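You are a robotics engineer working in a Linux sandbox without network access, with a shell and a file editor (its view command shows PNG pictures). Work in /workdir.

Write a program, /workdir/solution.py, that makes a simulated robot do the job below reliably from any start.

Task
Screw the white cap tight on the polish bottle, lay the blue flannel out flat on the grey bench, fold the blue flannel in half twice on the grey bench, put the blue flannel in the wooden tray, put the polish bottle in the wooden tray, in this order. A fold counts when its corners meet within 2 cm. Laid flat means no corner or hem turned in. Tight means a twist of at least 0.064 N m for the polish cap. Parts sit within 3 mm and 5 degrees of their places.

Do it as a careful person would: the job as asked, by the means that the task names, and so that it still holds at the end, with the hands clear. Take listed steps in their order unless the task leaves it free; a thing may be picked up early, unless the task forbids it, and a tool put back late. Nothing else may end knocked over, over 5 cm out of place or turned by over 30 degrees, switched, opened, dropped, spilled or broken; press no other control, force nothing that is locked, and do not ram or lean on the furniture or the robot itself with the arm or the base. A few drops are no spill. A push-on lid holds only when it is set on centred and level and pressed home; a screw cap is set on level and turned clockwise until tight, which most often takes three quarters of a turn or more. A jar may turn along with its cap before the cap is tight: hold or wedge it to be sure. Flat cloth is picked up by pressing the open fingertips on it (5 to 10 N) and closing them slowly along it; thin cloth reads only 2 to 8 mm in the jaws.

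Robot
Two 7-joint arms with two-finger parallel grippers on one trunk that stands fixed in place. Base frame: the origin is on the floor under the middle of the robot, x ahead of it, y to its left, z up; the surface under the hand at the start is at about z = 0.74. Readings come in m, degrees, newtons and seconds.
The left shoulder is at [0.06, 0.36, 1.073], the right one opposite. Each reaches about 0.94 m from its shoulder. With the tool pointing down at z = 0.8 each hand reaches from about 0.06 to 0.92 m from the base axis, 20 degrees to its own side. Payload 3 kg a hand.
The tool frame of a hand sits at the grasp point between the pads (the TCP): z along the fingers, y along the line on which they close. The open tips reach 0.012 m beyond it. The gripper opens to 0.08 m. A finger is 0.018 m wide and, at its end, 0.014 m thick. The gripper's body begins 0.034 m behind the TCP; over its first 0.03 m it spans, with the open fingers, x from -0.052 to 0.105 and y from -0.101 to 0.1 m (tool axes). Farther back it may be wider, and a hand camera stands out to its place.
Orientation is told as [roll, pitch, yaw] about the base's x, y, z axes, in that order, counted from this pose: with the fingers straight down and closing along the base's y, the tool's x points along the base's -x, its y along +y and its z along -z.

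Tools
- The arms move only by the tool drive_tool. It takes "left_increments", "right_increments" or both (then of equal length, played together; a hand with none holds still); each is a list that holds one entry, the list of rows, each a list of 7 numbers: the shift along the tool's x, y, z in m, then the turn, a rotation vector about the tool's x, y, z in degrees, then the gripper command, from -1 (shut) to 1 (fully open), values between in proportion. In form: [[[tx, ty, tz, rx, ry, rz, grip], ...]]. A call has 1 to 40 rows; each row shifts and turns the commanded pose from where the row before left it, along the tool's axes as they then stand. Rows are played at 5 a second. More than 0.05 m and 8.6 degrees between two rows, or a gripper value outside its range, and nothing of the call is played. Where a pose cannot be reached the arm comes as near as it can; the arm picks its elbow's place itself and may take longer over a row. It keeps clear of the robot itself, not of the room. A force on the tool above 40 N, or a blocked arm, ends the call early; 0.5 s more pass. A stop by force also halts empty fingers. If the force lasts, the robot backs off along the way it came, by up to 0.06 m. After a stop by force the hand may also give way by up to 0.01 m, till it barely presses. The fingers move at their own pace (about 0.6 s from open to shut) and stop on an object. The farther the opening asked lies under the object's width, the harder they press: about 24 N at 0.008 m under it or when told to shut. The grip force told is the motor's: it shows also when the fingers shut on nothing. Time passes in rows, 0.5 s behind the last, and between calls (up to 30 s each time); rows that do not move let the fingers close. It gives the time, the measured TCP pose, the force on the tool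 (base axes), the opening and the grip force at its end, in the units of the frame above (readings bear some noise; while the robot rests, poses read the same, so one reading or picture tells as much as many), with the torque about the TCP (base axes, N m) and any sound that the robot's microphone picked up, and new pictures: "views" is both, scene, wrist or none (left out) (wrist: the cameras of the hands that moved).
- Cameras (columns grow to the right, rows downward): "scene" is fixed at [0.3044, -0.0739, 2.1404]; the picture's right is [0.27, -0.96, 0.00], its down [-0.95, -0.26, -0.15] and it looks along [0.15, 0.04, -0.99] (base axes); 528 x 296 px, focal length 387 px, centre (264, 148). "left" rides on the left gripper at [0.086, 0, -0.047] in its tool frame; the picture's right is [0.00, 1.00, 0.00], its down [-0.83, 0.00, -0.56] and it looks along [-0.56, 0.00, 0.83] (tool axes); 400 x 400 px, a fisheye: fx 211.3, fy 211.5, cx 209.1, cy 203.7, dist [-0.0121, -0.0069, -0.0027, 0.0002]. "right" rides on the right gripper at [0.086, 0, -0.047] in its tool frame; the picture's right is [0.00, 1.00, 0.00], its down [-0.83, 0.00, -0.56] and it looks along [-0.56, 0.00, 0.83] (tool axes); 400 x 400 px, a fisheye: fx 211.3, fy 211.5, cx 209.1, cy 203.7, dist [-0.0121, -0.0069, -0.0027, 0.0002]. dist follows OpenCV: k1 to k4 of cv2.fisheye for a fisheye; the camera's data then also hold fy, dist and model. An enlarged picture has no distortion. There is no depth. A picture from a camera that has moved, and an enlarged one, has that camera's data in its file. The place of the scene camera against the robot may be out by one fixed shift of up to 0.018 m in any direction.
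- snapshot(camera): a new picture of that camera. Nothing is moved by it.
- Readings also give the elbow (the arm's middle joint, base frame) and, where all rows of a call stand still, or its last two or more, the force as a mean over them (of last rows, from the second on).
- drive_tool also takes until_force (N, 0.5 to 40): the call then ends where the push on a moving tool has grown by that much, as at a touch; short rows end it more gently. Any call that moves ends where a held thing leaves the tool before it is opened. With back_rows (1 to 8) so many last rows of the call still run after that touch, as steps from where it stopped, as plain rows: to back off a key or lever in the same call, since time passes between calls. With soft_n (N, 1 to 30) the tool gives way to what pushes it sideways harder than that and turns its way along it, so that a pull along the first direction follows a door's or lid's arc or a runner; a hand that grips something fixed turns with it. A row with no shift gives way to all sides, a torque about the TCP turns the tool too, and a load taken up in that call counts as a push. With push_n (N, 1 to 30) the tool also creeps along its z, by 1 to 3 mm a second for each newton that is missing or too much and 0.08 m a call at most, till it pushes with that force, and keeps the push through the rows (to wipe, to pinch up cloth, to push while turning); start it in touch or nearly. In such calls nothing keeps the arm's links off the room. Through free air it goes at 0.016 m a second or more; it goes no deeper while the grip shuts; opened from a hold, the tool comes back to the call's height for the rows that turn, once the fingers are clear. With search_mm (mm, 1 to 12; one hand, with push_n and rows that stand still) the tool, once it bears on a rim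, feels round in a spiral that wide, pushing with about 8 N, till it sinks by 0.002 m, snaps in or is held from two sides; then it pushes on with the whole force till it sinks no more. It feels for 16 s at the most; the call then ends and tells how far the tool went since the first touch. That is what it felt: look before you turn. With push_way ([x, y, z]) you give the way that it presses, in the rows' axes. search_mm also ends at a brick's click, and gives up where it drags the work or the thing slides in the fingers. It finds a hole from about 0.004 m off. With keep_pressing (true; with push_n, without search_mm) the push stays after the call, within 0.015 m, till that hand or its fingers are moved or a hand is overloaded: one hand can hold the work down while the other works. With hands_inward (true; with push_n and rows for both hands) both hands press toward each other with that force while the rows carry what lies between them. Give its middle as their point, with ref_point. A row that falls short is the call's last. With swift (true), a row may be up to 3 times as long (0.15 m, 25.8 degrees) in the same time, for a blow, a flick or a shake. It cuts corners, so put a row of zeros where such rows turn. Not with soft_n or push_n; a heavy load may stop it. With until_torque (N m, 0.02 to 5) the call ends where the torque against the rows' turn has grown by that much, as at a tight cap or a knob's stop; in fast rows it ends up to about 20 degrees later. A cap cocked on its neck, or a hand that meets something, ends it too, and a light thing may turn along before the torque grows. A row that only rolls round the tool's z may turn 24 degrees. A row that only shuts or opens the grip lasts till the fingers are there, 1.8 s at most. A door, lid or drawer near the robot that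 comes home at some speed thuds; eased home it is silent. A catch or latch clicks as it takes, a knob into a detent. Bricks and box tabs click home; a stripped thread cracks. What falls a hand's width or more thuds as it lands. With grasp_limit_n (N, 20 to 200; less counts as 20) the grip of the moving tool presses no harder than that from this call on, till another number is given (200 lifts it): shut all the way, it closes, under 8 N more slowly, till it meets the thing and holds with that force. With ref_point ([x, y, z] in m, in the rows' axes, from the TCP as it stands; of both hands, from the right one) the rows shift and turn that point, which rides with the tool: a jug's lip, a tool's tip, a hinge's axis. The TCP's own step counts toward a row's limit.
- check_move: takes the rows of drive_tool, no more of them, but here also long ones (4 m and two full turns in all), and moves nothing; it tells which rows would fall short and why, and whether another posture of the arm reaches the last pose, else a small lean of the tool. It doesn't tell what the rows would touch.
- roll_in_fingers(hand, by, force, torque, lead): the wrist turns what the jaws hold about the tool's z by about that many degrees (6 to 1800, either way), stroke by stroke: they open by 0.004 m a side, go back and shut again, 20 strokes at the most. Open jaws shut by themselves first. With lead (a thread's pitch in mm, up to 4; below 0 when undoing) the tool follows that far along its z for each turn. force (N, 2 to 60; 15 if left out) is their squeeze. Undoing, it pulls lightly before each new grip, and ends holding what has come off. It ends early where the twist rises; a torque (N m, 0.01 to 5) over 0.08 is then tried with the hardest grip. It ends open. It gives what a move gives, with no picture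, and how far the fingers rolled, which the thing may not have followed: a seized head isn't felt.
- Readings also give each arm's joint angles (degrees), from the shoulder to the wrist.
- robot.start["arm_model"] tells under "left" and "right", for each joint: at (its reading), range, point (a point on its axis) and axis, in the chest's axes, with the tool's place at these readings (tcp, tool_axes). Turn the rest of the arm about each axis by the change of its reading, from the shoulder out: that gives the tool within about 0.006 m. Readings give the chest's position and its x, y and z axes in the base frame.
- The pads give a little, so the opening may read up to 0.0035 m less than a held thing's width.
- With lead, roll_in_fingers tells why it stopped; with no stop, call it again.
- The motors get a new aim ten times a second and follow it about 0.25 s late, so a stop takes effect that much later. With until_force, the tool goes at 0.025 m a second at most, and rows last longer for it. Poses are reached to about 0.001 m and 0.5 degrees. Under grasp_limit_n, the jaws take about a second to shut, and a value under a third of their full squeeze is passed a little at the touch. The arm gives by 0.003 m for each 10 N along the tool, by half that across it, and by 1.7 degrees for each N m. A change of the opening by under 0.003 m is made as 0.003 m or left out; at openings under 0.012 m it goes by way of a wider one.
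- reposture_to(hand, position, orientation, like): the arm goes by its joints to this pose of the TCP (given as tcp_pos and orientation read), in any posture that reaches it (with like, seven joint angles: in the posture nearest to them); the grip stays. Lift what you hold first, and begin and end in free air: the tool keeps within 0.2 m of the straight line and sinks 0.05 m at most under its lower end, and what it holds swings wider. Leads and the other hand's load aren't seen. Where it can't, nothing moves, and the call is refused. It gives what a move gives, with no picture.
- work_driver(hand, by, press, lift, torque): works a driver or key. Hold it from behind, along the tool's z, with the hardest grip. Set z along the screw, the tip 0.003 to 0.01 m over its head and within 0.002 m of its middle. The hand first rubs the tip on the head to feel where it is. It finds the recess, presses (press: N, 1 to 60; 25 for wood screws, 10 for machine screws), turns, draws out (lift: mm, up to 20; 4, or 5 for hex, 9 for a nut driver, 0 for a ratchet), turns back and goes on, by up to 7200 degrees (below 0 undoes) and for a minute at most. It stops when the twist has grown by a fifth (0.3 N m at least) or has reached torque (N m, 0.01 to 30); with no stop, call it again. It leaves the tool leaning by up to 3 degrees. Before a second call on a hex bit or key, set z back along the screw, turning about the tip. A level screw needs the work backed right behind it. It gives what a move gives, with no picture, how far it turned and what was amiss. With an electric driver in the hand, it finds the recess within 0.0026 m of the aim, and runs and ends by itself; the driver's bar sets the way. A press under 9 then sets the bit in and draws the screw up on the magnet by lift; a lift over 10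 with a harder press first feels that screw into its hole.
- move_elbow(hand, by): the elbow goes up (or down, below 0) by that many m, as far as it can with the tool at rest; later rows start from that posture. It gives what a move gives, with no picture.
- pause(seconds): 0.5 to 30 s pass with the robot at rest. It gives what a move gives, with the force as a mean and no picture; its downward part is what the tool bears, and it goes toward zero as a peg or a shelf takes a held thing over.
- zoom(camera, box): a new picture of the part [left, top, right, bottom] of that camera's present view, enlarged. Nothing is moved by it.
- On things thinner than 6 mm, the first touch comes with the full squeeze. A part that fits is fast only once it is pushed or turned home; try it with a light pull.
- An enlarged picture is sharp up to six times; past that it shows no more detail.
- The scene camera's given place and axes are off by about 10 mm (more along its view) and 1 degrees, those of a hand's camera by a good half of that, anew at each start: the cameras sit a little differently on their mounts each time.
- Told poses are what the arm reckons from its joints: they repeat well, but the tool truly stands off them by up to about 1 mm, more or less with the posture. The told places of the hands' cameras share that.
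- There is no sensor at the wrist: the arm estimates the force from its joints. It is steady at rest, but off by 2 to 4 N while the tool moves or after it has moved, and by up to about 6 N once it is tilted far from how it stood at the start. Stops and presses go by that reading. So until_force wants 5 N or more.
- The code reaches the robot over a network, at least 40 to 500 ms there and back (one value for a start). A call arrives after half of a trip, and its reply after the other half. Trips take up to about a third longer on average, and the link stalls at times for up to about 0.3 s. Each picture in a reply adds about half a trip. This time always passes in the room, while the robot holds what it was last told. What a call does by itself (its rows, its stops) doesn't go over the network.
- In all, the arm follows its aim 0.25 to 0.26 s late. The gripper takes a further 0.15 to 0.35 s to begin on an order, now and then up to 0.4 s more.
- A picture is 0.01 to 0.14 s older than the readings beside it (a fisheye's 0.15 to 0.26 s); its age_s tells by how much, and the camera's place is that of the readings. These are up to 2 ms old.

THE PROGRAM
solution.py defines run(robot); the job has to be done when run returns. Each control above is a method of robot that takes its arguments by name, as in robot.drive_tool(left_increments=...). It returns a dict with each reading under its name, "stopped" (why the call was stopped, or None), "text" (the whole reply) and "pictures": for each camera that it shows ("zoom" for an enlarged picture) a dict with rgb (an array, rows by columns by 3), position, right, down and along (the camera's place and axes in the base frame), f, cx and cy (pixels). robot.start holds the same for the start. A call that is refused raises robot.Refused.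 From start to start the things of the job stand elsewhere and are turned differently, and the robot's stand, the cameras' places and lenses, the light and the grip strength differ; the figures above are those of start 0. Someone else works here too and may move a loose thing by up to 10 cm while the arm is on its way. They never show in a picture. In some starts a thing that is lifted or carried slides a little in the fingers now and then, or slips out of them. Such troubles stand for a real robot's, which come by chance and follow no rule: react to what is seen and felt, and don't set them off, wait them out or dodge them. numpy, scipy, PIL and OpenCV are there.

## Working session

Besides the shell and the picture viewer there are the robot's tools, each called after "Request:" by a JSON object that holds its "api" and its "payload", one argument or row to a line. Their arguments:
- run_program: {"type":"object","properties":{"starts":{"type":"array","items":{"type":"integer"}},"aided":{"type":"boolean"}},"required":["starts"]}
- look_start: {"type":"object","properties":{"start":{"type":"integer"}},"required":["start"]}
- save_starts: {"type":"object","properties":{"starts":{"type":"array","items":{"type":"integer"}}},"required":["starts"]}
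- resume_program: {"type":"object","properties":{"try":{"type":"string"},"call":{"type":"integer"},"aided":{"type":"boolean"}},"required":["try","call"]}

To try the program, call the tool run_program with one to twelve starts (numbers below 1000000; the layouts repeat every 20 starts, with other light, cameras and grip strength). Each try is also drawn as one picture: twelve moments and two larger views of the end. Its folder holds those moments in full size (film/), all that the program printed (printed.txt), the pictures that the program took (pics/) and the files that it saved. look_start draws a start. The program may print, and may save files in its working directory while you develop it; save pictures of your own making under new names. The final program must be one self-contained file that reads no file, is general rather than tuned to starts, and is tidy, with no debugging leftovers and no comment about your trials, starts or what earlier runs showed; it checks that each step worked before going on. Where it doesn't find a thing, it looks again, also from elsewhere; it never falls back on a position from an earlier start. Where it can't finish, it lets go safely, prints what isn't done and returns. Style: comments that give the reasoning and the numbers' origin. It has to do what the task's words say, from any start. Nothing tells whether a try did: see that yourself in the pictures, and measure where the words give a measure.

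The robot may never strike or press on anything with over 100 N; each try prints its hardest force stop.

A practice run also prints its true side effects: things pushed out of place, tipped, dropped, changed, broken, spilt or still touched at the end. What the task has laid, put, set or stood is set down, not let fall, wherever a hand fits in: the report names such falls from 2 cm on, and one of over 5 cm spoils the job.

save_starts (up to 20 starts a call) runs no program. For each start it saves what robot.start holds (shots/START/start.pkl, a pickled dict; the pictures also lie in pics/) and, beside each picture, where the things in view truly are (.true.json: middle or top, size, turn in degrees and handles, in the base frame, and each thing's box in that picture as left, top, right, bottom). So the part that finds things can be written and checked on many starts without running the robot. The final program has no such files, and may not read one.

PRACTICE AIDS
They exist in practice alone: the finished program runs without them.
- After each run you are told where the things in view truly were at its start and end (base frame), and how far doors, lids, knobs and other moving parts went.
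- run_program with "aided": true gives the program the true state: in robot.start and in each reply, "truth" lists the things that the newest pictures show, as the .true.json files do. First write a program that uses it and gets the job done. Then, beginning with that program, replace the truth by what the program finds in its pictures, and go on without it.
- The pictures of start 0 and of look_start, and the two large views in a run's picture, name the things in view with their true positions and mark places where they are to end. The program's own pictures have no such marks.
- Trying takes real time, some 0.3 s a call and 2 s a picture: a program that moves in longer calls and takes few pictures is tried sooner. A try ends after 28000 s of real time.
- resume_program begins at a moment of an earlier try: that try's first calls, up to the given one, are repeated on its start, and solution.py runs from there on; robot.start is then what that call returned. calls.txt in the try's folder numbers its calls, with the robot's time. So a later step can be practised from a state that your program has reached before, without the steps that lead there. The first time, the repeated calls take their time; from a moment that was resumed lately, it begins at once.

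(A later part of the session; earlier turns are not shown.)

Request:
{"api": "run_program", "payload": {
  "starts": [730,749,778,785,803,834,847,862,897,901,932,956],
  "aided": true
}}

```text
start 730: the program ran to its end; ended at 276 s after 108 calls; force stops 0; side effects: none; picture: runs/040_start730/film.png
truly, at the start (base frame, m): polish bottle middle [0.317, 0.033, 0.792], turned -2.0 degrees; polish cap middle [0.322, -0.068, 0.748], turned -65.0 degrees; blue flannel middle [0.526, -0.468, 0.763], its own corners [[0.434, -0.427, 0.75], [0.52, -0.464, 0.741], [0.678, -0.508, 0.741], [0.494, -0.341, 0.741]], 29% lying open; grey bench top [0.695, 0.068, 0.74], turned -90.0 degrees; care tray top [0.544, -0.04, 0.745], turned -93.0 degrees; black power plug middle [0.463, 0.138, 0.745], turned -170.0 degrees; white power plug middle [0.413, 0.131, 0.745], turned -168.0 degrees; black power lead middle [0.463, 0.29, 0.742]; white power lead middle [0.413, 0.24, 0.742]; wooden tray middle [0.544, -0.04, 0.752], turned -93.0 degrees; orange patch plug middle [0.363, 0.172, 0.746], turned -160.0 degrees; wiring chart middle [0.834, 0.435, 0.948], turned -90.0 degrees; pedalboard middle [0.606, 0.435, 0.78], turned -90.0 degrees; orange patch lead middle [0.363, 0.275, 0.743]; white power plug middle [0.413, 0.349, 0.745], turned -167.0 degrees; blue patch plug middle [0.313, 0.255, 0.746], turned -162.0 degrees
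truly, at the end (base frame, m): polish bottle middle [0.317, 0.033, 0.792], turned -2.0 degrees; polish cap middle [0.322, -0.068, 0.748], turned -65.0 degrees; blue flannel middle [0.496, -0.086, 0.754], its own corners [[0.433, -0.126, 0.774], [0.493, -0.228, 0.741], [0.487, -0.23, 0.743], [0.424, -0.137, 0.764]], 29% lying open; grey bench top [0.695, 0.068, 0.74], turned -90.0 degrees; care tray top [0.544, -0.04, 0.745], turned -93.0 degrees; orange patch plug middle [0.363, 0.378, 0.746], turned -160.0 degrees; white power plug middle [0.413, 0.349, 0.745], turned -167.0 degrees; orange patch lead middle [0.363, 0.275, 0.743]; blue patch plug middle [0.313, 0.255, 0.746], turned -162.0 degrees; black power plug middle [0.413, 0.428, 0.745], turned -170.0 degrees; black power lead middle [0.463, 0.29, 0.742]; white power lead middle [0.413, 0.24, 0.742]; blue patch lead middle [0.313, 0.435, 0.743]; black power plug middle [0.463, 0.442, 0.745], turned -170.0 degrees; orange patch plug middle [0.363, 0.172, 0.746], turned -160.0 degrees; orange patch plug middle [0.363, 0.492, 0.746], turned -160.0 degrees

start 749: the program crashed; ended at 226 s after 90 calls; force stops 0; side effects: none; picture: runs/040_start749/film.png
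truly, at the start (base frame, m): polish bottle middle [0.487, 0.132, 0.792], turned -23.0 degrees; polish cap middle [0.476, 0.044, 0.748], turned -137.0 degrees; blue flannel middle [0.569, -0.316, 0.759], its own corners [[0.478, -0.305, 0.741], [0.571, -0.332, 0.741], [0.723, -0.343, 0.741], [0.52, -0.197, 0.744]], 30% lying open; grey bench top [0.795, 0.168, 0.74], turned -90.0 degrees; care tray top [0.721, 0.029, 0.745], turned -92.0 degrees; black power plug middle [0.563, 0.238, 0.745], turned -170.0 degrees; white power plug middle [0.513, 0.231, 0.745], turned -168.0 degrees; orange patch plug middle [0.463, 0.272, 0.746], turned -160.0 degrees; white power lead middle [0.513, 0.34, 0.742]; black power lead middle [0.563, 0.39, 0.742]; wooden tray middle [0.721, 0.029, 0.752], turned -92.0 degrees; orange patch lead middle [0.463, 0.375, 0.743]; blue patch plug middle [0.413, 0.355, 0.746], turned -162.0 degrees; white power plug middle [0.513, 0.449, 0.745], turned -167.0 degrees; orange patch plug middle [0.463, 0.478, 0.746], turned -160.0 degrees
truly, at the end (base frame, m): polish bottle middle [0.487, 0.132, 0.792], turned -23.0 degrees; polish cap middle [0.476, 0.044, 0.748], turned -137.0 degrees; blue flannel middle [0.519, -0.239, 0.751], its own corners [[0.434, -0.339, 0.741], [0.437, -0.251, 0.741], [0.426, -0.282, 0.741], [0.415, -0.32, 0.741]], 26% lying open; grey bench top [0.795, 0.168, 0.74], turned -90.0 degrees; care tray top [0.721, 0.029, 0.745], turned -92.0 degrees; blue patch plug middle [0.413, 0.355, 0.746], turned -162.0 degrees; orange patch plug middle [0.463, 0.272, 0.746], turned -160.0 degrees; orange patch lead middle [0.463, 0.375, 0.743]; white power lead middle [0.513, 0.34, 0.742]; orange patch plug middle [0.463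, 0.478, 0.746], turned -160.0 degrees; black power lead middle [0.563, 0.39, 0.742]; blue patch lead middle [0.413, 0.535, 0.743]; orange patch plug middle [0.463, 0.592, 0.746], turned -160.0 degrees; pedalboard middle [0.706, 0.535, 0.78], turned -90.0 degrees
Traceback (most recent call last):
  File "solution.py", line 1183, in run
    F.into_tray(sheet); report(F,'tray')
    ~~~~~~~~~~~^^^^^^^
  File "solution.py", line 1087, in into_tray
    self.slide(sheet, tray.at(along, -TRAY[1] / 2 - 0.04 - sheet.length / 2), wrap(bearing(tray.across) - bearing(sheet.ahead)))
    ~~~~~~~~~~^^^^^^^^^^^^^^^^^^^^^^^^^^^^^^^^^^^^^^^^^^^^^^^^^^^^^^^^^^^^^^^^^^^^^^^^^^^^^^^^^^^^^^^^^^^^^^^^^^^^^^^^^^^^^^^^^^
  File "solution.py", line 1046, in slide
    yaw = yaw + 180 if yaw is None else yaw
          ~~~~^~~~~
TypeError: unsupported operand type(s) for +: 'NoneType' and 'int'

start 778: the program ran to its end; ended at 213 s after 80 calls; force stops 0; side effects: none; picture: runs/040_start778/film.png
truly, at the start (base frame, m): polish bottle middle [0.486, 0.027, 0.792], turned 108.0 degrees; polish cap middle [0.472, 0.155, 0.748], turned -35.0 degrees; blue flannel middle [0.658, -0.278, 0.761], its own corners [[0.556, -0.257, 0.741], [0.629, -0.322, 0.745], [0.807, -0.307, 0.741], [0.613, -0.148, 0.741]], 30% lying open; grey bench top [0.795, 0.168, 0.74], turned -90.0 degrees; care tray top [0.728, 0.034, 0.745], turned -91.0 degrees; black power plug middle [0.563, 0.238, 0.745], turned -170.0 degrees; white power plug middle [0.513, 0.231, 0.745], turned -168.0 degrees; orange patch plug middle [0.463, 0.272, 0.746], turned -160.0 degrees; white power lead middle [0.513, 0.34, 0.742]; black power lead middle [0.563, 0.39, 0.742]; orange patch lead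 middle [0.463, 0.375, 0.743]; blue patch plug middle [0.413, 0.355, 0.746], turned -162.0 degrees; white power plug middle [0.513, 0.449, 0.745], turned -167.0 degrees; orange patch plug middle [0.463, 0.478, 0.746], turned -160.0 degrees
truly, at the end (base frame, m): polish bottle middle [0.486, 0.027, 0.792], turned 108.0 degrees; polish cap middle [0.472, 0.155, 0.748], turned -35.0 degrees; blue flannel middle [0.57, -0.215, 0.743], its own corners [[0.414, -0.309, 0.742], [0.728, -0.288, 0.742], [0.721, -0.321, 0.747], [0.407, -0.299, 0.741]], 50% lying open; grey bench top [0.795, 0.168, 0.74], turned -90.0 degrees; care tray top [0.728, 0.034, 0.745], turned -91.0 degrees; wooden tray middle [0.728, 0.034, 0.752], turned -91.0 degrees; white power plug middle [0.513, 0.231, 0.745], turned -168.0 degrees; black power plug middle [0.563, 0.238, 0.745], turned -170.0 degrees; orange patch plug middle [0.463, 0.272, 0.746], turned -160.0 degrees

start 785: the program crashed; ended at 219 s after 84 calls; force stops 0; side effects: none; picture: runs/040_start785/film.png
truly, at the start (base frame, m): polish bottle middle [0.4, 0.237, 0.792], turned 36.0 degrees; polish cap middle [0.41, 0.013, 0.748], turned 6.0 degrees; blue flannel middle [0.506, -0.22, 0.761], its own corners [[0.414, -0.228, 0.741], [0.495, -0.26, 0.741], [0.653, -0.213, 0.742], [0.443, -0.087, 0.741]], 26% lying open; grey bench top [0.695, 0.268, 0.74], turned -90.0 degrees; care tray top [0.633, 0.154, 0.745], turned -90.0 degrees; black power plug middle [0.463, 0.338, 0.745], turned -170.0 degrees; white power plug middle [0.413, 0.331, 0.745], turned -168.0 degrees; orange patch plug middle [0.363, 0.372, 0.746], turned -160.0 degrees; white power lead middle [0.413, 0.44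, 0.742]; black power lead middle [0.463, 0.49, 0.742]; orange patch lead middle [0.363, 0.475, 0.743]; blue patch plug middle [0.313, 0.455, 0.746], turned -162.0 degrees; wooden tray middle [0.633, 0.154, 0.752], turned -90.0 degrees; white power plug middle [0.413, 0.549, 0.745], turned -167.0 degrees; orange patch plug middle [0.363, 0.578, 0.746], turned -160.0 degrees; pedalboard middle [0.606, 0.635, 0.78], turned -90.0 degrees
truly, at the end (base frame, m): polish bottle middle [0.4, 0.237, 0.792], turned 36.0 degrees; polish cap middle [0.434, 0.019, 0.748], turned 42.0 degrees; blue flannel middle [0.382, -0.118, 0.744], its own corners [[0.307, -0.216, 0.749], [0.318, -0.2, 0.741], [0.32, -0.221, 0.741], [0.29, -0.193, 0.743]], 27% lying open; grey bench top [0.695, 0.268, 0.74], turned -90.0 degrees; care tray top [0.633, 0.154, 0.745], turned -90.0 degrees; orange patch plug middle [0.363, 0.372, 0.746], turned -160.0 degrees; blue patch plug middle [0.313, 0.455, 0.746], turned -162.0 degrees; black power lead middle [0.463, 0.49, 0.742]; wooden tray middle [0.633, 0.154, 0.752], turned -90.0 degrees; pedalboard middle [0.606, 0.635, 0.78], turned -90.0 degrees
Traceback (most recent call last):
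  File "solution.py", line 1183, in run
    F.into_tray(sheet); report(F,'tray')
    ~~~~~~~~~~~^^^^^^^
  File "solution.py", line 1087, in into_tray
    self.slide(sheet, tray.at(along, -TRAY[1] / 2 - 0.04 - sheet.length / 2), wrap(bearing(tray.across) - bearing(sheet.ahead)))
    ~~~~~~~~~~^^^^^^^^^^^^^^^^^^^^^^^^^^^^^^^^^^^^^^^^^^^^^^^^^^^^^^^^^^^^^^^^^^^^^^^^^^^^^^^^^^^^^^^^^^^^^^^^^^^^^^^^^^^^^^^^^^
  File "solution.py", line 1046, in slide
    yaw = yaw + 180 if yaw is None else yaw
          ~~~~^~~~~
TypeError: unsupported operand type(s) for +: 'NoneType' and 'int'

start 803: the program crashed; ended at 239 s after 89 calls; force stops 0; side effects: none; picture: runs/040_start803/film.png
truly, at the start (base frame, m): polish bottle middle [0.44, 0.303, 0.792], turned -131.0 degrees; polish cap middle [0.459, -0.03, 0.748], turned -88.0 degrees; blue flannel middle [0.628, -0.258, 0.763], its own corners [[0.536, -0.249, 0.741], [0.633, -0.282, 0.741], [0.773, -0.258, 0.741], [0.571, -0.129, 0.742]], 29% lying open; grey bench top [0.845, 0.218, 0.74], turned -90.0 degrees; care tray top [0.712, 0.104, 0.745], turned -87.0 degrees; orange patch plug middle [0.513, 0.322, 0.746], turned -160.0 degrees; white power plug middle [0.563, 0.281, 0.745], turned -168.0 degrees; blue patch plug middle [0.463, 0.405, 0.746], turned -162.0 degrees; white power lead middle [0.563, 0.39, 0.742]; orange patch lead middle [0.513, 0.425, 0.743]; black power plug middle [0.613, 0.288, 0.745], turned -170.0 degrees; black power lead middle [0.613, 0.44, 0.742]; white power plug middle [0.563, 0.499, 0.745], turned -167.0 degrees; orange patch plug middle [0.513, 0.528, 0.746], turned -160.0 degrees; blue patch lead middle [0.463, 0.585, 0.743]; black power plug middle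 [0.563, 0.578, 0.745], turned -170.0 degrees
truly, at the end (base frame, m): polish bottle middle [0.44, 0.303, 0.792], turned -131.0 degrees; polish cap middle [0.474, -0.012, 0.748], turned -40.0 degrees; blue flannel middle [0.535, -0.178, 0.745], its own corners [[0.463, -0.277, 0.746], [0.466, -0.259, 0.741], [0.462, -0.275, 0.743], [0.446, -0.255, 0.748]], 26% lying open; grey bench top [0.845, 0.218, 0.74], turned -90.0 degrees; care tray top [0.712, 0.104, 0.745], turned -87.0 degrees; blue patch plug middle [0.463, 0.405, 0.746], turned -162.0 degrees; orange patch plug middle [0.513, 0.322, 0.746], turned -160.0 degrees; orange patch lead middle [0.513, 0.425, 0.743]; white power plug middle [0.563, 0.281, 0.745], turned -168.0 degrees; white power lead middle [0.563, 0.39, 0.742]; orange patch plug middle [0.513, 0.528, 0.746], turned -160.0 degrees; black power plug middle [0.613, 0.288, 0.745], turned -170.0 degrees; white power plug middle [0.563, 0.499, 0.745], turned -167.0 degrees; black power lead middle [0.613, 0.44, 0.742]; blue patch lead middle [0.463, 0.585, 0.743]
Traceback (most recent call last):
  File "solution.py", line 1183, in run
    F.into_tray(sheet); report(F,'tray')
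    ~~~~~~~~~~~^^^^^^^
  File "solution.py", line 1087, in into_tray
    self.slide(sheet, tray.at(along, -TRAY[1] / 2 - 0.04 - sheet.length / 2), wrap(bearing(tray.across) - bearing(sheet.ahead)))
    ~~~~~~~~~~^^^^^^^^^^^^^^^^^^^^^^^^^^^^^^^^^^^^^^^^^^^^^^^^^^^^^^^^^^^^^^^^^^^^^^^^^^^^^^^^^^^^^^^^^^^^^^^^^^^^^^^^^^^^^^^^^^
  File "solution.py", line 1046, in slide
    yaw = yaw + 180 if yaw is None else yaw
          ~~~~^~~~~
TypeError: unsupported operand type(s) for +: 'NoneType' and 'int'

start 834: the program crashed; ended at 208 s after 80 calls; force stops 0; side effects: none; picture: runs/040_start834/film.png
truly, at the start (base frame, m): polish bottle middle [0.339, -0.012, 0.792], turned -171.0 degrees; polish cap middle [0.35, 0.172, 0.748], turned 135.0 degrees; blue flannel middle [0.538, -0.293, 0.763], its own corners [[0.432, -0.298, 0.742], [0.521, -0.297, 0.741], [0.703, -0.276, 0.741], [0.468, -0.177, 0.741]], 30% lying open; grey bench top [0.695, 0.168, 0.74], turned -90.0 degrees; care tray top [0.559, 0.051, 0.745], turned -82.0 degrees; wooden tray middle [0.559, 0.051, 0.752], turned -82.0 degrees; black power plug middle [0.463, 0.238, 0.745], turned -170.0 degrees
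truly, at the end (base frame, m): polish bottle middle [0.339, -0.012, 0.792], turned -171.0 degrees; polish cap middle [0.35, 0.172, 0.748], turned 135.0 degrees; blue flannel middle [0.382, -0.239, 0.744], its own corners [[0.314, -0.34, 0.746], [0.319, -0.328, 0.741], [0.32, -0.343, 0.745], [0.29, -0.313, 0.746]], 27% lying open; grey bench top [0.695, 0.168, 0.74], turned -90.0 degrees; care tray top [0.559, 0.051, 0.745], turned -82.0 degrees; orange patch plug middle [0.363, 0.272, 0.746], turned -160.0 degrees; white power lead middle [0.413, 0.34, 0.742]; orange patch lead middle [0.363, 0.375, 0.743]; blue patch plug middle [0.313, 0.355, 0.746], turned -162.0 degrees; black power lead middle [0.463, 0.39, 0.742]; blue patch lead middle [0.313, 0.535, 0.743]; orange patch plug middle [0.363, 0.592, 0.746], turned -160.0 degrees; pedalboard middle [0.606, 0.535, 0.78], turned -90.0 degrees; wooden tray middle [0.559, 0.051, 0.752], turned -82.0 degrees; black power lead middle [0.413, 0.68, 0.742]; orange patch lead middle [0.363, 0.695, 0.743]
Traceback (most recent call last):
  File "solution.py", line 1183, in run
    F.into_tray(sheet); report(F,'tray')
    ~~~~~~~~~~~^^^^^^^
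  File "solution.py", line 1087, in into_tray
    self.slide(sheet, tray.at(along, -TRAY[1] / 2 - 0.04 - sheet.length / 2), wrap(bearing(tray.across) - bearing(sheet.ahead)))
    ~~~~~~~~~~^^^^^^^^^^^^^^^^^^^^^^^^^^^^^^^^^^^^^^^^^^^^^^^^^^^^^^^^^^^^^^^^^^^^^^^^^^^^^^^^^^^^^^^^^^^^^^^^^^^^^^^^^^^^^^^^^^
  File "solution.py", line 1046, in slide
    yaw = yaw + 180 if yaw is None else yaw
          ~~~~^~~~~
TypeError: unsupported operand type(s) for +: 'NoneType' and 'int'

start 847: the program ran to its end; ended at 146 s after 66 calls; force stops 0; side effects: care flannel is still touched; picture: runs/040_start847/film.png
truly, at the start (base frame, m): polish bottle middle [0.481, -0.01, 0.792], turned -101.0 degrees; polish cap middle [0.36, 0.113, 0.748], turned 0.0 degrees; blue flannel middle [0.601, -0.403, 0.761], its own corners [[0.482, -0.393, 0.741], [0.585, -0.449, 0.741], [0.736, -0.438, 0.741], [0.574, -0.265, 0.741]], 28% lying open; grey bench top [0.745, 0.118, 0.74], turned -90.0 degrees; care tray top [0.717, 0.012, 0.745], turned -79.0 degrees; black power plug middle [0.513, 0.188, 0.745], turned -170.0 degrees; black power lead middle [0.513, 0.34, 0.742]; white power plug middle [0.463, 0.181, 0.745], turned -168.0 degrees; wooden tray middle [0.717, 0.012, 0.752], turned -79.0 degrees; white power lead middle [0.463, 0.29, 0.742]; wiring chart middle [0.884, 0.485, 0.948], turned -90.0 degrees; pedalboard middle [0.656, 0.485, 0.78], turned -90.0 degrees; orange patch plug middle [0.413, 0.222, 0.746], turned -160.0 degrees; white power plug middle [0.463, 0.399, 0.745], turned -167.0 degrees; orange patch lead middle [0.413, 0.325, 0.743]; blue patch plug middle [0.363, 0.305, 0.746], turned -162.0 degrees
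truly, at the end (base frame, m): polish bottle middle [0.481, -0.01, 0.792], turned -101.0 degrees; blue flannel middle [0.534, -0.319, 0.742], its own corners [[0.37, -0.14, 0.741], [0.334, -0.453, 0.741], [0.714, -0.486, 0.746], [0.716, -0.181, 0.741]], 94% lying open; grey bench top [0.745, 0.118, 0.74], turned -90.0 degrees; care tray top [0.717, 0.012, 0.745], turned -79.0 degrees; wooden tray middle [0.717, 0.012, 0.752], turned -79.0 degrees; tailpiece middle [0.675, -0.765, 0.747], turned -94.0 degrees; saddle bridge middle [0.675, -0.83, 0.746], turned -85.0 degrees

start 862: the program ran to its end; ended at 366 s after 170 calls; force stops 2, the hardest at 40 N; side effects: none; picture: runs/040_start862/film.png
truly, at the start (base frame, m): polish bottle middle [0.516, -0.016, 0.792], turned 176.0 degrees; polish cap middle [0.501, 0.063, 0.748], turned 168.0 degrees; blue flannel middle [0.626, -0.328, 0.762], its own corners [[0.529, -0.381, 0.741], [0.64, -0.357, 0.741], [0.775, -0.292, 0.741], [0.554, -0.227, 0.741]], 30% lying open; grey bench top [0.795, 0.168, 0.74], turned -90.0 degrees; care tray top [0.748, 0.082, 0.745], turned -91.0 degrees; black power plug middle [0.563, 0.238, 0.745], turned -170.0 degrees; wooden tray middle [0.748, 0.082, 0.752], turned -91.0 degrees; white power plug middle [0.513, 0.231, 0.745], turned -168.0 degrees; orange patch plug middle [0.463, 0.272, 0.746], turned -160.0 degrees; white power lead middle [0.513, 0.34, 0.742]; black power lead middle [0.563, 0.39, 0.742]; orange patch lead middle [0.463, 0.375, 0.743]; blue patch plug middle [0.413, 0.355, 0.746], turned -162.0 degrees; white power plug middle [0.513, 0.449, 0.745], turned -167.0 degrees; pedalboard middle [0.706, 0.535, 0.78], turned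 -90.0 degrees
truly, at the end (base frame, m): polish bottle middle [0.517, -0.016, 0.792], turned 176.0 degrees; polish cap middle [0.501, 0.063, 0.748], turned 168.0 degrees; blue flannel middle [0.632, -0.219, 0.744], its own corners [[0.728, -0.098, 0.75], [0.735, -0.364, 0.741], [0.445, -0.271, 0.741], [0.467, -0.062, 0.75]], 72% lying open; grey bench top [0.795, 0.168, 0.74], turned -90.0 degrees; care tray top [0.748, 0.082, 0.745], turned -91.0 degrees; wooden tray middle [0.748, 0.082, 0.752], turned -91.0 degrees; pickup ring middle [0.845, -0.698, 0.744], turned -87.0 degrees; tailpiece middle [0.725, -0.715, 0.747], turned -94.0 degrees; black power plug middle [0.563, 0.238, 0.745], turned -170.0 degrees; string stock case middle [1.125, -0.325, 0.8], turned -96.0 degrees; red wire reel middle [1.115, 0.035, 0.765], turned -90.0 degrees; white power plug middle [0.513, 0.231, 0.745], turned -168.0 degrees; yellow wire reel middle [1.145, -0.065, 0.765], turned -90.0 degrees; silver pickup middle [0.96, -0.7, 0.752], turned -93.0 degrees; saddle bridge middle [0.725, -0.78, 0.746], turned -85.0 degrees; pickup ring middle [0.845, -0.778, 0.744], turned -92.0 degrees

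start 897: the program ran to its end; ended at 257 s after 98 calls; force stops 0; side effects: none; picture: runs/040_start897/film.png
truly, at the start (base frame, m): polish bottle middle [0.34, 0.04, 0.792], turned -111.0 degrees; polish cap middle [0.374, -0.279, 0.748], turned -169.0 degrees; blue flannel middle [0.497, -0.387, 0.76], its own corners [[0.417, -0.353, 0.741], [0.493, -0.399, 0.741], [0.645, -0.44, 0.741], [0.486, -0.247, 0.744]], 30% lying open; grey bench top [0.695, 0.068, 0.74], turned -90.0 degrees; care tray top [0.634, -0.026, 0.745], turned -91.0 degrees; black power plug middle [0.463, 0.138, 0.745], turned -170.0 degrees; white power plug middle [0.413, 0.131, 0.745], turned -168.0 degrees; white power lead middle [0.413, 0.24, 0.742]; orange patch plug middle [0.363, 0.172, 0.746], turned -160.0 degrees; black power lead middle [0.463, 0.29, 0.742]; wooden tray middle [0.634, -0.026, 0.752], turned -91.0 degrees; orange patch lead middle [0.363, 0.275, 0.743]; white power plug middle [0.413, 0.349, 0.745], turned -167.0 degrees; blue patch plug middle [0.313, 0.255, 0.746], turned -162.0 degrees; pedalboard middle [0.606, 0.435, 0.78], turned -90.0 degrees; orange patch plug middle [0.363, 0.378, 0.746], turned -160.0 degrees
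truly, at the end (base frame, m): polish bottle middle [0.34, 0.04, 0.792], turned -111.0 degrees; polish cap middle [0.527, -0.154, 0.748], turned -145.0 degrees; blue flannel middle [0.6, -0.045, 0.748], its own corners [[0.718, -0.1, 0.748], [0.708, -0.12, 0.746], [0.678, -0.121, 0.749], [0.681, -0.119, 0.75]], 28% lying open; grey bench top [0.695, 0.068, 0.74], turned -90.0 degrees; care tray top [0.634, -0.026, 0.745], turned -91.0 degrees; orange patch plug middle [0.363, 0.378, 0.746], turned -160.0 degrees; white power plug middle [0.413, 0.349, 0.745], turned -167.0 degrees; orange patch lead middle [0.363, 0.275, 0.743]; blue patch plug middle [0.313, 0.255, 0.746], turned -162.0 degrees; black power lead middle [0.463, 0.29, 0.742]; black power plug middle [0.413, 0.428, 0.745], turned -170.0 degrees; white power lead middle [0.413, 0.24, 0.742]; blue patch lead middle [0.313, 0.435, 0.743]; black power plug middle [0.463, 0.442, 0.745], turned -170.0 degrees; orange patch plug middle [0.363, 0.172, 0.746], turned -160.0 degrees; orange patch plug middle [0.363, 0.492, 0.746], turned -160.0 degrees

start 901: the program ran to its end; ended at 172 s after 88 calls; force stops 0; side effects: none; picture: runs/040_start901/film.png
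truly, at the start (base frame, m): polish bottle middle [0.41, 0.143, 0.792], turned 175.0 degrees; polish cap middle [0.323, -0.166, 0.748], turned -79.0 degrees; blue flannel middle [0.58, -0.366, 0.763], its own corners [[0.465, -0.386, 0.742], [0.584, -0.436, 0.741], [0.711, -0.37, 0.742], [0.541, -0.248, 0.742]], 26% lying open; grey bench top [0.745, 0.118, 0.74], turned -90.0 degrees; care tray top [0.617, 0.022, 0.745], turned -88.0 degrees; black power plug middle [0.513, 0.188, 0.745], turned -170.0 degrees; white power plug middle [0.463, 0.181, 0.745], turned -168.0 degrees; white power lead middle [0.463, 0.29, 0.742]; orange patch plug middle [0.413, 0.222, 0.746], turned -160.0 degrees; black power lead middle [0.513, 0.34, 0.742]; wooden tray middle [0.617, 0.022, 0.752], turned -88.0 degrees; orange patch lead middle [0.413, 0.325, 0.743]; white power plug middle [0.463, 0.399, 0.745], turned -167.0 degrees; blue patch plug middle [0.363, 0.305, 0.746], turned -162.0 degrees; pedalboard middle [0.656, 0.485, 0.78], turned -90.0 degrees; orange patch plug middle [0.413, 0.428, 0.746], turned -160.0 degrees
truly, at the end (base frame, m): polish bottle middle [0.41, 0.143, 0.792], turned 175.0 degrees; polish cap middle [0.349, -0.159, 0.748], turned -33.0 degrees; blue flannel middle [0.557, -0.248, 0.742], its own corners [[0.38, -0.09, 0.741], [0.341, -0.367, 0.741], [0.729, -0.424, 0.747], [0.766, -0.128, 0.741]], 94% lying open; grey bench top [0.745, 0.118, 0.74], turned -90.0 degrees; care tray top [0.617, 0.022, 0.745], turned -88.0 degrees; wooden tray middle [0.617, 0.022, 0.752], turned -88.0 degrees; orange patch lead middle [0.413, 0.325, 0.743]; white power lead middle [0.463, 0.29, 0.742]; orange patch plug middle [0.413, 0.222, 0.746],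 turned -160.0 degrees; black power lead middle [0.513, 0.34, 0.742]; orange patch plug middle [0.413, 0.542, 0.746], turned -160.0 degrees; red wire reel middle [1.065, -0.015, 0.765], turned -90.0 degrees; yellow wire reel middle [1.095, -0.115, 0.765], turned -90.0 degrees; pedalboard middle [0.656, 0.485, 0.78], turned -90.0 degrees; string stock case middle [1.075, -0.375, 0.8], turned -96.0 degrees; black power lead middle [0.463, 0.63, 0.742]

start 932: the program ran to its end; ended at 351 s after 119 calls; force stops 0; side effects: none; picture: runs/040_start932/film.png
truly, at the start (base frame, m): polish bottle middle [0.501, 0.05, 0.792], turned -123.0 degrees; polish cap middle [0.529, -0.101, 0.748], turned -112.0 degrees; blue flannel middle [0.675, -0.376, 0.76], its own corners [[0.578, -0.386, 0.741], [0.66, -0.435, 0.752], [0.844, -0.366, 0.741], [0.605, -0.249, 0.741]], 31% lying open; grey bench top [0.845, 0.118, 0.74], turned -90.0 degrees; care tray top [0.751, 0.013, 0.745], turned -85.0 degrees; white power plug middle [0.563, 0.181, 0.745], turned -168.0 degrees; black power plug middle [0.613, 0.188, 0.745], turned -170.0 degrees; orange patch plug middle [0.513, 0.222, 0.746], turned -160.0 degrees; white power lead middle [0.563, 0.29, 0.742]; blue patch plug middle [0.463, 0.305, 0.746], turned -162.0 degrees; orange patch lead middle [0.513, 0.325, 0.743]; black power lead middle [0.613, 0.34, 0.742]; wooden tray middle [0.751, 0.013, 0.752], turned -85.0 degrees; white power plug middle [0.563, 0.399, 0.745], turned -167.0 degrees; orange patch plug middle [0.513, 0.428, 0.746], turned -160.0 degrees
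truly, at the end (base frame, m): polish bottle middle [0.501, 0.05, 0.792], turned -123.0 degrees; polish cap middle [0.534, -0.095, 0.748], turned -103.0 degrees; blue flannel middle [0.711, -0.002, 0.751], its own corners [[0.816, -0.044, 0.749], [0.788, -0.069, 0.746], [0.815, -0.068, 0.746], [0.792, -0.083, 0.757]], 26% lying open; grey bench top [0.845, 0.118, 0.74], turned -90.0 degrees; care tray top [0.751, 0.013, 0.745], turned -85.0 degrees; blue patch plug middle [0.463, 0.305, 0.746], turned -162.0 degrees; orange patch lead middle [0.513, 0.325, 0.743]; orange patch plug middle [0.513, 0.428, 0.746], turned -160.0 degrees; orange patch plug middle [0.513, 0.222, 0.746], turned -160.0 degrees; blue patch lead middle [0.463, 0.485, 0.743]; white power lead middle [0.563, 0.29, 0.742]; white power plug middle [0.563, 0.399, 0.745], turned -167.0 degrees; black power plug middle [0.563, 0.478, 0.745], turned -170.0 degrees; black power lead middle [0.613, 0.34, 0.742]; white power plug middle [0.563, 0.181, 0.745], turned -168.0 degrees; orange patch plug middle [0.513, 0.542, 0.746], turned -160.0 degrees

start 956: the program ran to its end; ended at 297 s after 142 calls; force stops 0; side effects: none; picture: runs/040_start956/film.png
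truly, at the start (base frame, m): polish bottle middle [0.49, 0.028, 0.792], turned -33.0 degrees; polish cap middle [0.463, -0.165, 0.748], turned 167.0 degrees; blue flannel middle [0.707, -0.456, 0.761], its own corners [[0.611, -0.439, 0.741], [0.69, -0.506, 0.741], [0.854, -0.495, 0.741], [0.699, -0.363, 0.741]], 30% lying open; grey bench top [0.845, 0.018, 0.74], turned -90.0 degrees; care tray top [0.701, -0.092, 0.745], turned -92.0 degrees; orange patch plug middle [0.513, 0.122, 0.746], turned -160.0 degrees; blue patch plug middle [0.463, 0.205, 0.746], turned -162.0 degrees; wooden tray middle [0.701, -0.092, 0.752], turned -92.0 degrees; white power plug middle [0.563, 0.081, 0.745], turned -168.0 degrees
truly, at the end (base frame, m): polish bottle middle [0.49, 0.028, 0.792], turned -33.0 degrees; polish cap middle [0.463, -0.165, 0.748], turned 167.0 degrees; blue flannel middle [0.468, -0.419, 0.703], its own corners [[0.635, -0.566, 0.747], [0.618, -0.259, 0.741], [0.395, -0.277, 0.561], [0.42, -0.566, 0.594]], 59% lying open; grey bench top [0.845, 0.018, 0.74], turned -90.0 degrees; care tray top [0.701, -0.092, 0.745], turned -92.0 degrees; wooden tray middle [0.701, -0.092, 0.752], turned -92.0 degrees; white power plug middle [0.563, 0.081, 0.745], turned -168.0 degrees; black power plug middle [0.613, 0.088, 0.745], turned -170.0 degrees; tailpiece middle [0.775, -0.865, 0.747], turned -94.0 degrees; orange patch plug middle [0.513, 0.122, 0.746], turned -160.0 degrees; pickup ring middle [0.895, -0.848, 0.744], turned -87.0 degrees; saddle bridge middle [0.775, -0.93, 0.746], turned -85.0 degrees; white power lead middle [0.563, 0.19, 0.742]
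```

```bash
cd /workdir; python3 dev/st.py '040*' 'flat|fold|carry|tray|slid' 'variant|trouble' | cut -c1-150
```

```text
== 040_start730
  # variant 0.036 0
 flat    0.99 top11 z9,1,7,3 sides 312 394 311 384 w34.0
 carry   0.1 top223 z34,44,11,36 0-3 (11,-8) 1-2 (11,-9) w2.7 w2.6
 carry   0.5 top29 z18,3,5,9 0-3 (14,-10) 1-2 (14,23) w2.7 w2.6
 fold1   0.52 top19 z18,3,5,9 0-3 (14,-11) 1-2 (14,23) w29.6
 carry   0.09 top188 z57,47,41,43 (-11,-8) (50,4) (28,-14) at (219,-398) MAX 62 w6.1 w6.1
 carry   0.21 top44 z13,1,1,3 (13,-13) (20,-4) (9,-11) at (312,-403) MAX 20 w6.1 w4.9
 fold2   0.25 top25 z20,1,4,10 (19,-9) (18,-4) (5,-10) at (324,-405) MAX 23 w29.9
 slid    0.25 top28 z20,1,4,10 (21,2) (13,2) (7,-7) at (452,-385) MAX 23 w80.1
 tray    0.29 top44 z34,1,3,24 (9,11) (69,-91) (63,-93) at (424,-137) MAX 122 w36.0
== 040_start749
  # variant 0.046 0
 flat    0.99 top12 z1,1,7,2 sides 312 391 308 386 w80.0
 carry   0.1 top225 z36,46,11,35 0-3 (3,-2) 1-2 (9,-14) w2.2 w2.2
 carry   0.5 top29 z1,3,5,1 0-3 (13,-15) 1-2 (17,26) w2.2 w2.2
 fold1   0.51 top18 z1,3,5,1 0-3 (13,-15) 1-2 (16,26) w30.2
 carry   0.09 top193 z52,37,32,36 (4,-18) (26,1) (13,-11) at (322,-317) MAX 32 w3.2 w4.7
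 carry   0.22 top52 z1,1,1,1 (20,-18) (19,71) (8,41) at (404,-327) MAX 89 w3.2 w4.7
 fold2   0.26 top34 z1,1,1,1 (19,-19) (22,69) (11,38) at (415,-320) MAX 88 w29.5
== 040_start778
  # variant 0.07 0
 flat    0.99 top8 z1,1,6,5 sides 310 390 304 392 w79.8
 carry   0.11 top231 z37,61,26,35 0-3 (3,-5) 1-2 (-13,-41) w2.8 w3.2
 carry   0.48 top39 z2,2,6,1 0-3 (7,-9) 1-2 (7,34) w2.8 w3.2
  80 park:657 t213+1.3(1) l[0.435, -0.125, 0.896][-11, 0, -4] w29.7 F[0, (row 1: the arm would meet the other arm; short by 0.008 m and 0.0 degrees)
  FAILED a pose was out of reach
== 040_start785
  # variant 0.036 20
 flat    0.96 top19 z2,1,1,1 sides 311 390 307 378 w0.0
 carry   0.12 top225 z40,54,11,36 0-3 (-4,-2) 1-2 (-1,-38) w2.3 w1.6
 carry   0.49 top29 z6,2,3,1 0-3 (0,-11) 1-2 (6,16) w2.3 w1.7
 fold1   0.5 top23 z6,2,2,1 0-3 (0,-11) 1-2 (6,14) w29.6
 carry   0.08 top194 z34,32,30,16 (-8,-26) (23,-16) (23,-25) at (219,-182) MAX 36 w4.2 w4.2
 carry   0.23 top48 z5,1,1,1 (18,-23) (30,-5) (33,-26) at (288,-194) MAX 42 w4.2 w4.2
 fold2   0.27 top21 z9,1,1,3 (17,-23) (28,-7) (30,-28) at (290,-193) MAX 41 w30.2
== 040_start803
  # variant 0.046 20
 flat    0.99 top11 z1,1,7,1 sides 313 391 300 387 w79.5
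 carry   0.11 top223 z34,43,10,37 0-3 (-5,-2) 1-2 (10,-14) w2.5 w2.2
 carry   0.49 top29 z12,3,4,9 0-3 (6,-17) 1-2 (15,21) w2.5 w2.2
 fold1   0.51 top18 z10,3,4,8 0-3 (7,-17) 1-2 (15,21) w30.2
 carry   0.09 top192 z39,43,41,31 (0,-12) (36,4) (35,-20) at (381,-252) MAX 41 w3.9 w4.5
 carry   0.23 top48 z3,1,2,4 (19,-21) (19,0) (18,-18) at (445,-259) MAX 28 w3.9 w4.5
 fold2   0.26 top29 z6,1,3,8 (17,-22) (20,-4) (16,-20) at (446,-255) MAX 27 w30.2
== 040_start834
  # variant 0.07 20
 flat    0.98 top13 z1,1,7,2 sides 312 391 303 387 w34.4
 carry   0.1 top232 z33,64,30,35 0-3 (6,-2) 1-2 (0,-46) w3.0 w3.0
 carry   0.48 top38 z9,3,2,1 0-3 (8,-12) 1-2 (13,21) w3.0 w3.0
 fold1   0.51 top29 z8,3,3,1 0-3 (8,-13) 1-2 (13,20) w30.0
 carry   0.08 top191 z43,37,45,19 (0,-23) (20,-7) (7,-29) at (214,-312) MAX 39 w4.4 w4.1
 carry   0.23 top47 z5,1,4,1 (22,-26) (29,-13) (30,-28) at (288,-314) MAX 41 w4.4 w4.4
 fold2   0.27 top21 z6,1,5,6 (24,-27) (29,-15) (30,-30) at (290,-313) MAX 42 w29.6
== 040_start847
  # variant 0.036 0
 flat    0.99 top10 z1,1,6,1 sides 311 391 303 388 w34.3
  FAILED the flannel is not in both hands
== 040_start862
  # variant 0.046 0
  # trouble stopped in row 2 (left hand): the force on the tool passed its limit at 40 N (the readings are from after the stop); the commanded pose is
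  # trouble stopped in row 2 (left hand): the force on the tool passed its limit at 40 N (the readings are from after the stop); the commanded pose is
  FAILED the flannel is not laid flat
== 040_start897
  # variant 0.07 0
 flat    0.98 top19 z1,1,6,5 sides 311 393 309 383 w34.2
 carry   0.11 top225 z34,46,51,57 0-3 (-5,-55) 1-2 (1,-4) w3.0 w2.7
 carry   0.47 top38 z1,1,1,1 0-3 (-1,-26) 1-2 (1,-20) w3.0 w2.7
 fold1   0.49 top31 z1,1,1,1 0-3 (-2,-26) 1-2 (1,-20) w29.6
 carry   0.08 top193 z39,44,28,39 (7,-24) (41,-35) (22,-1) at (206,-355) MAX 54 w3.8 w2.7
 carry   0.23 top48 z1,1,1,3 (7,-35) (16,-13) (-1,4) at (303,-365) MAX 39 w3.8 w2.7
 fold2   0.27 top24 z1,1,1,2 (6,-35) (16,-14) (-1,4) at (305,-365) MAX 39 w29.6
 slid    0.28 top13 z1,1,1,2 (34,6) (15,12) (-4,-1) at (664,-351) MAX 38 w79.4
 tray    0.28 top26 z8,6,9,10 (37,19) (27,-1) (-3,-2) at (681,-119) MAX 45 w36.1
== 040_start901
  # variant 0.036 20
  FAILED the flannel is not laid flat
== 040_start932
  # variant 0.046 20
 flat    0.99 top19 z1,1,7,2 sides 314 393 305 376 w79.8
 carry   0.08 top225 z35,44,26,39 0-3 (-10,0) 1-2 (-14,-25) w3.0 w2.3
 carry   0.49 top28 z9,9,6,1 0-3 (-2,-10) 1-2 (4,10) w3.0 w2.3
 fold1   0.5 top20 z9,9,6,1 0-3 (-2,-10) 1-2 (4,10) w30.1
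 carry   0.09 top193 z37,40,33,9 (-11,-29) (27,-30) (17,-10) at (368,-322) MAX 50 w4.1 w3.9
 carry   0.25 top45 z1,1,1,1 (32,-32) (116,18) (31,2) at (423,-338) MAX 117 w4.1 w3.9
 fold2   0.27 top26 z1,1,1,1 (31,-31) (116,19) (31,3) at (427,-339) MAX 117 w30.4
 slid    0.27 top23 z1,1,1,1 (28,33) (-26,105) (-4,25) at (803,-331) MAX 108 w80.0
 tray    0.26 top31 z9,6,6,17 (24,39) (-4,14) (23,15) at (792,-83) MAX 46 w35.4
== 040_start956
  # variant 0.07 20
  FAILED the flannel is not laid flat
```

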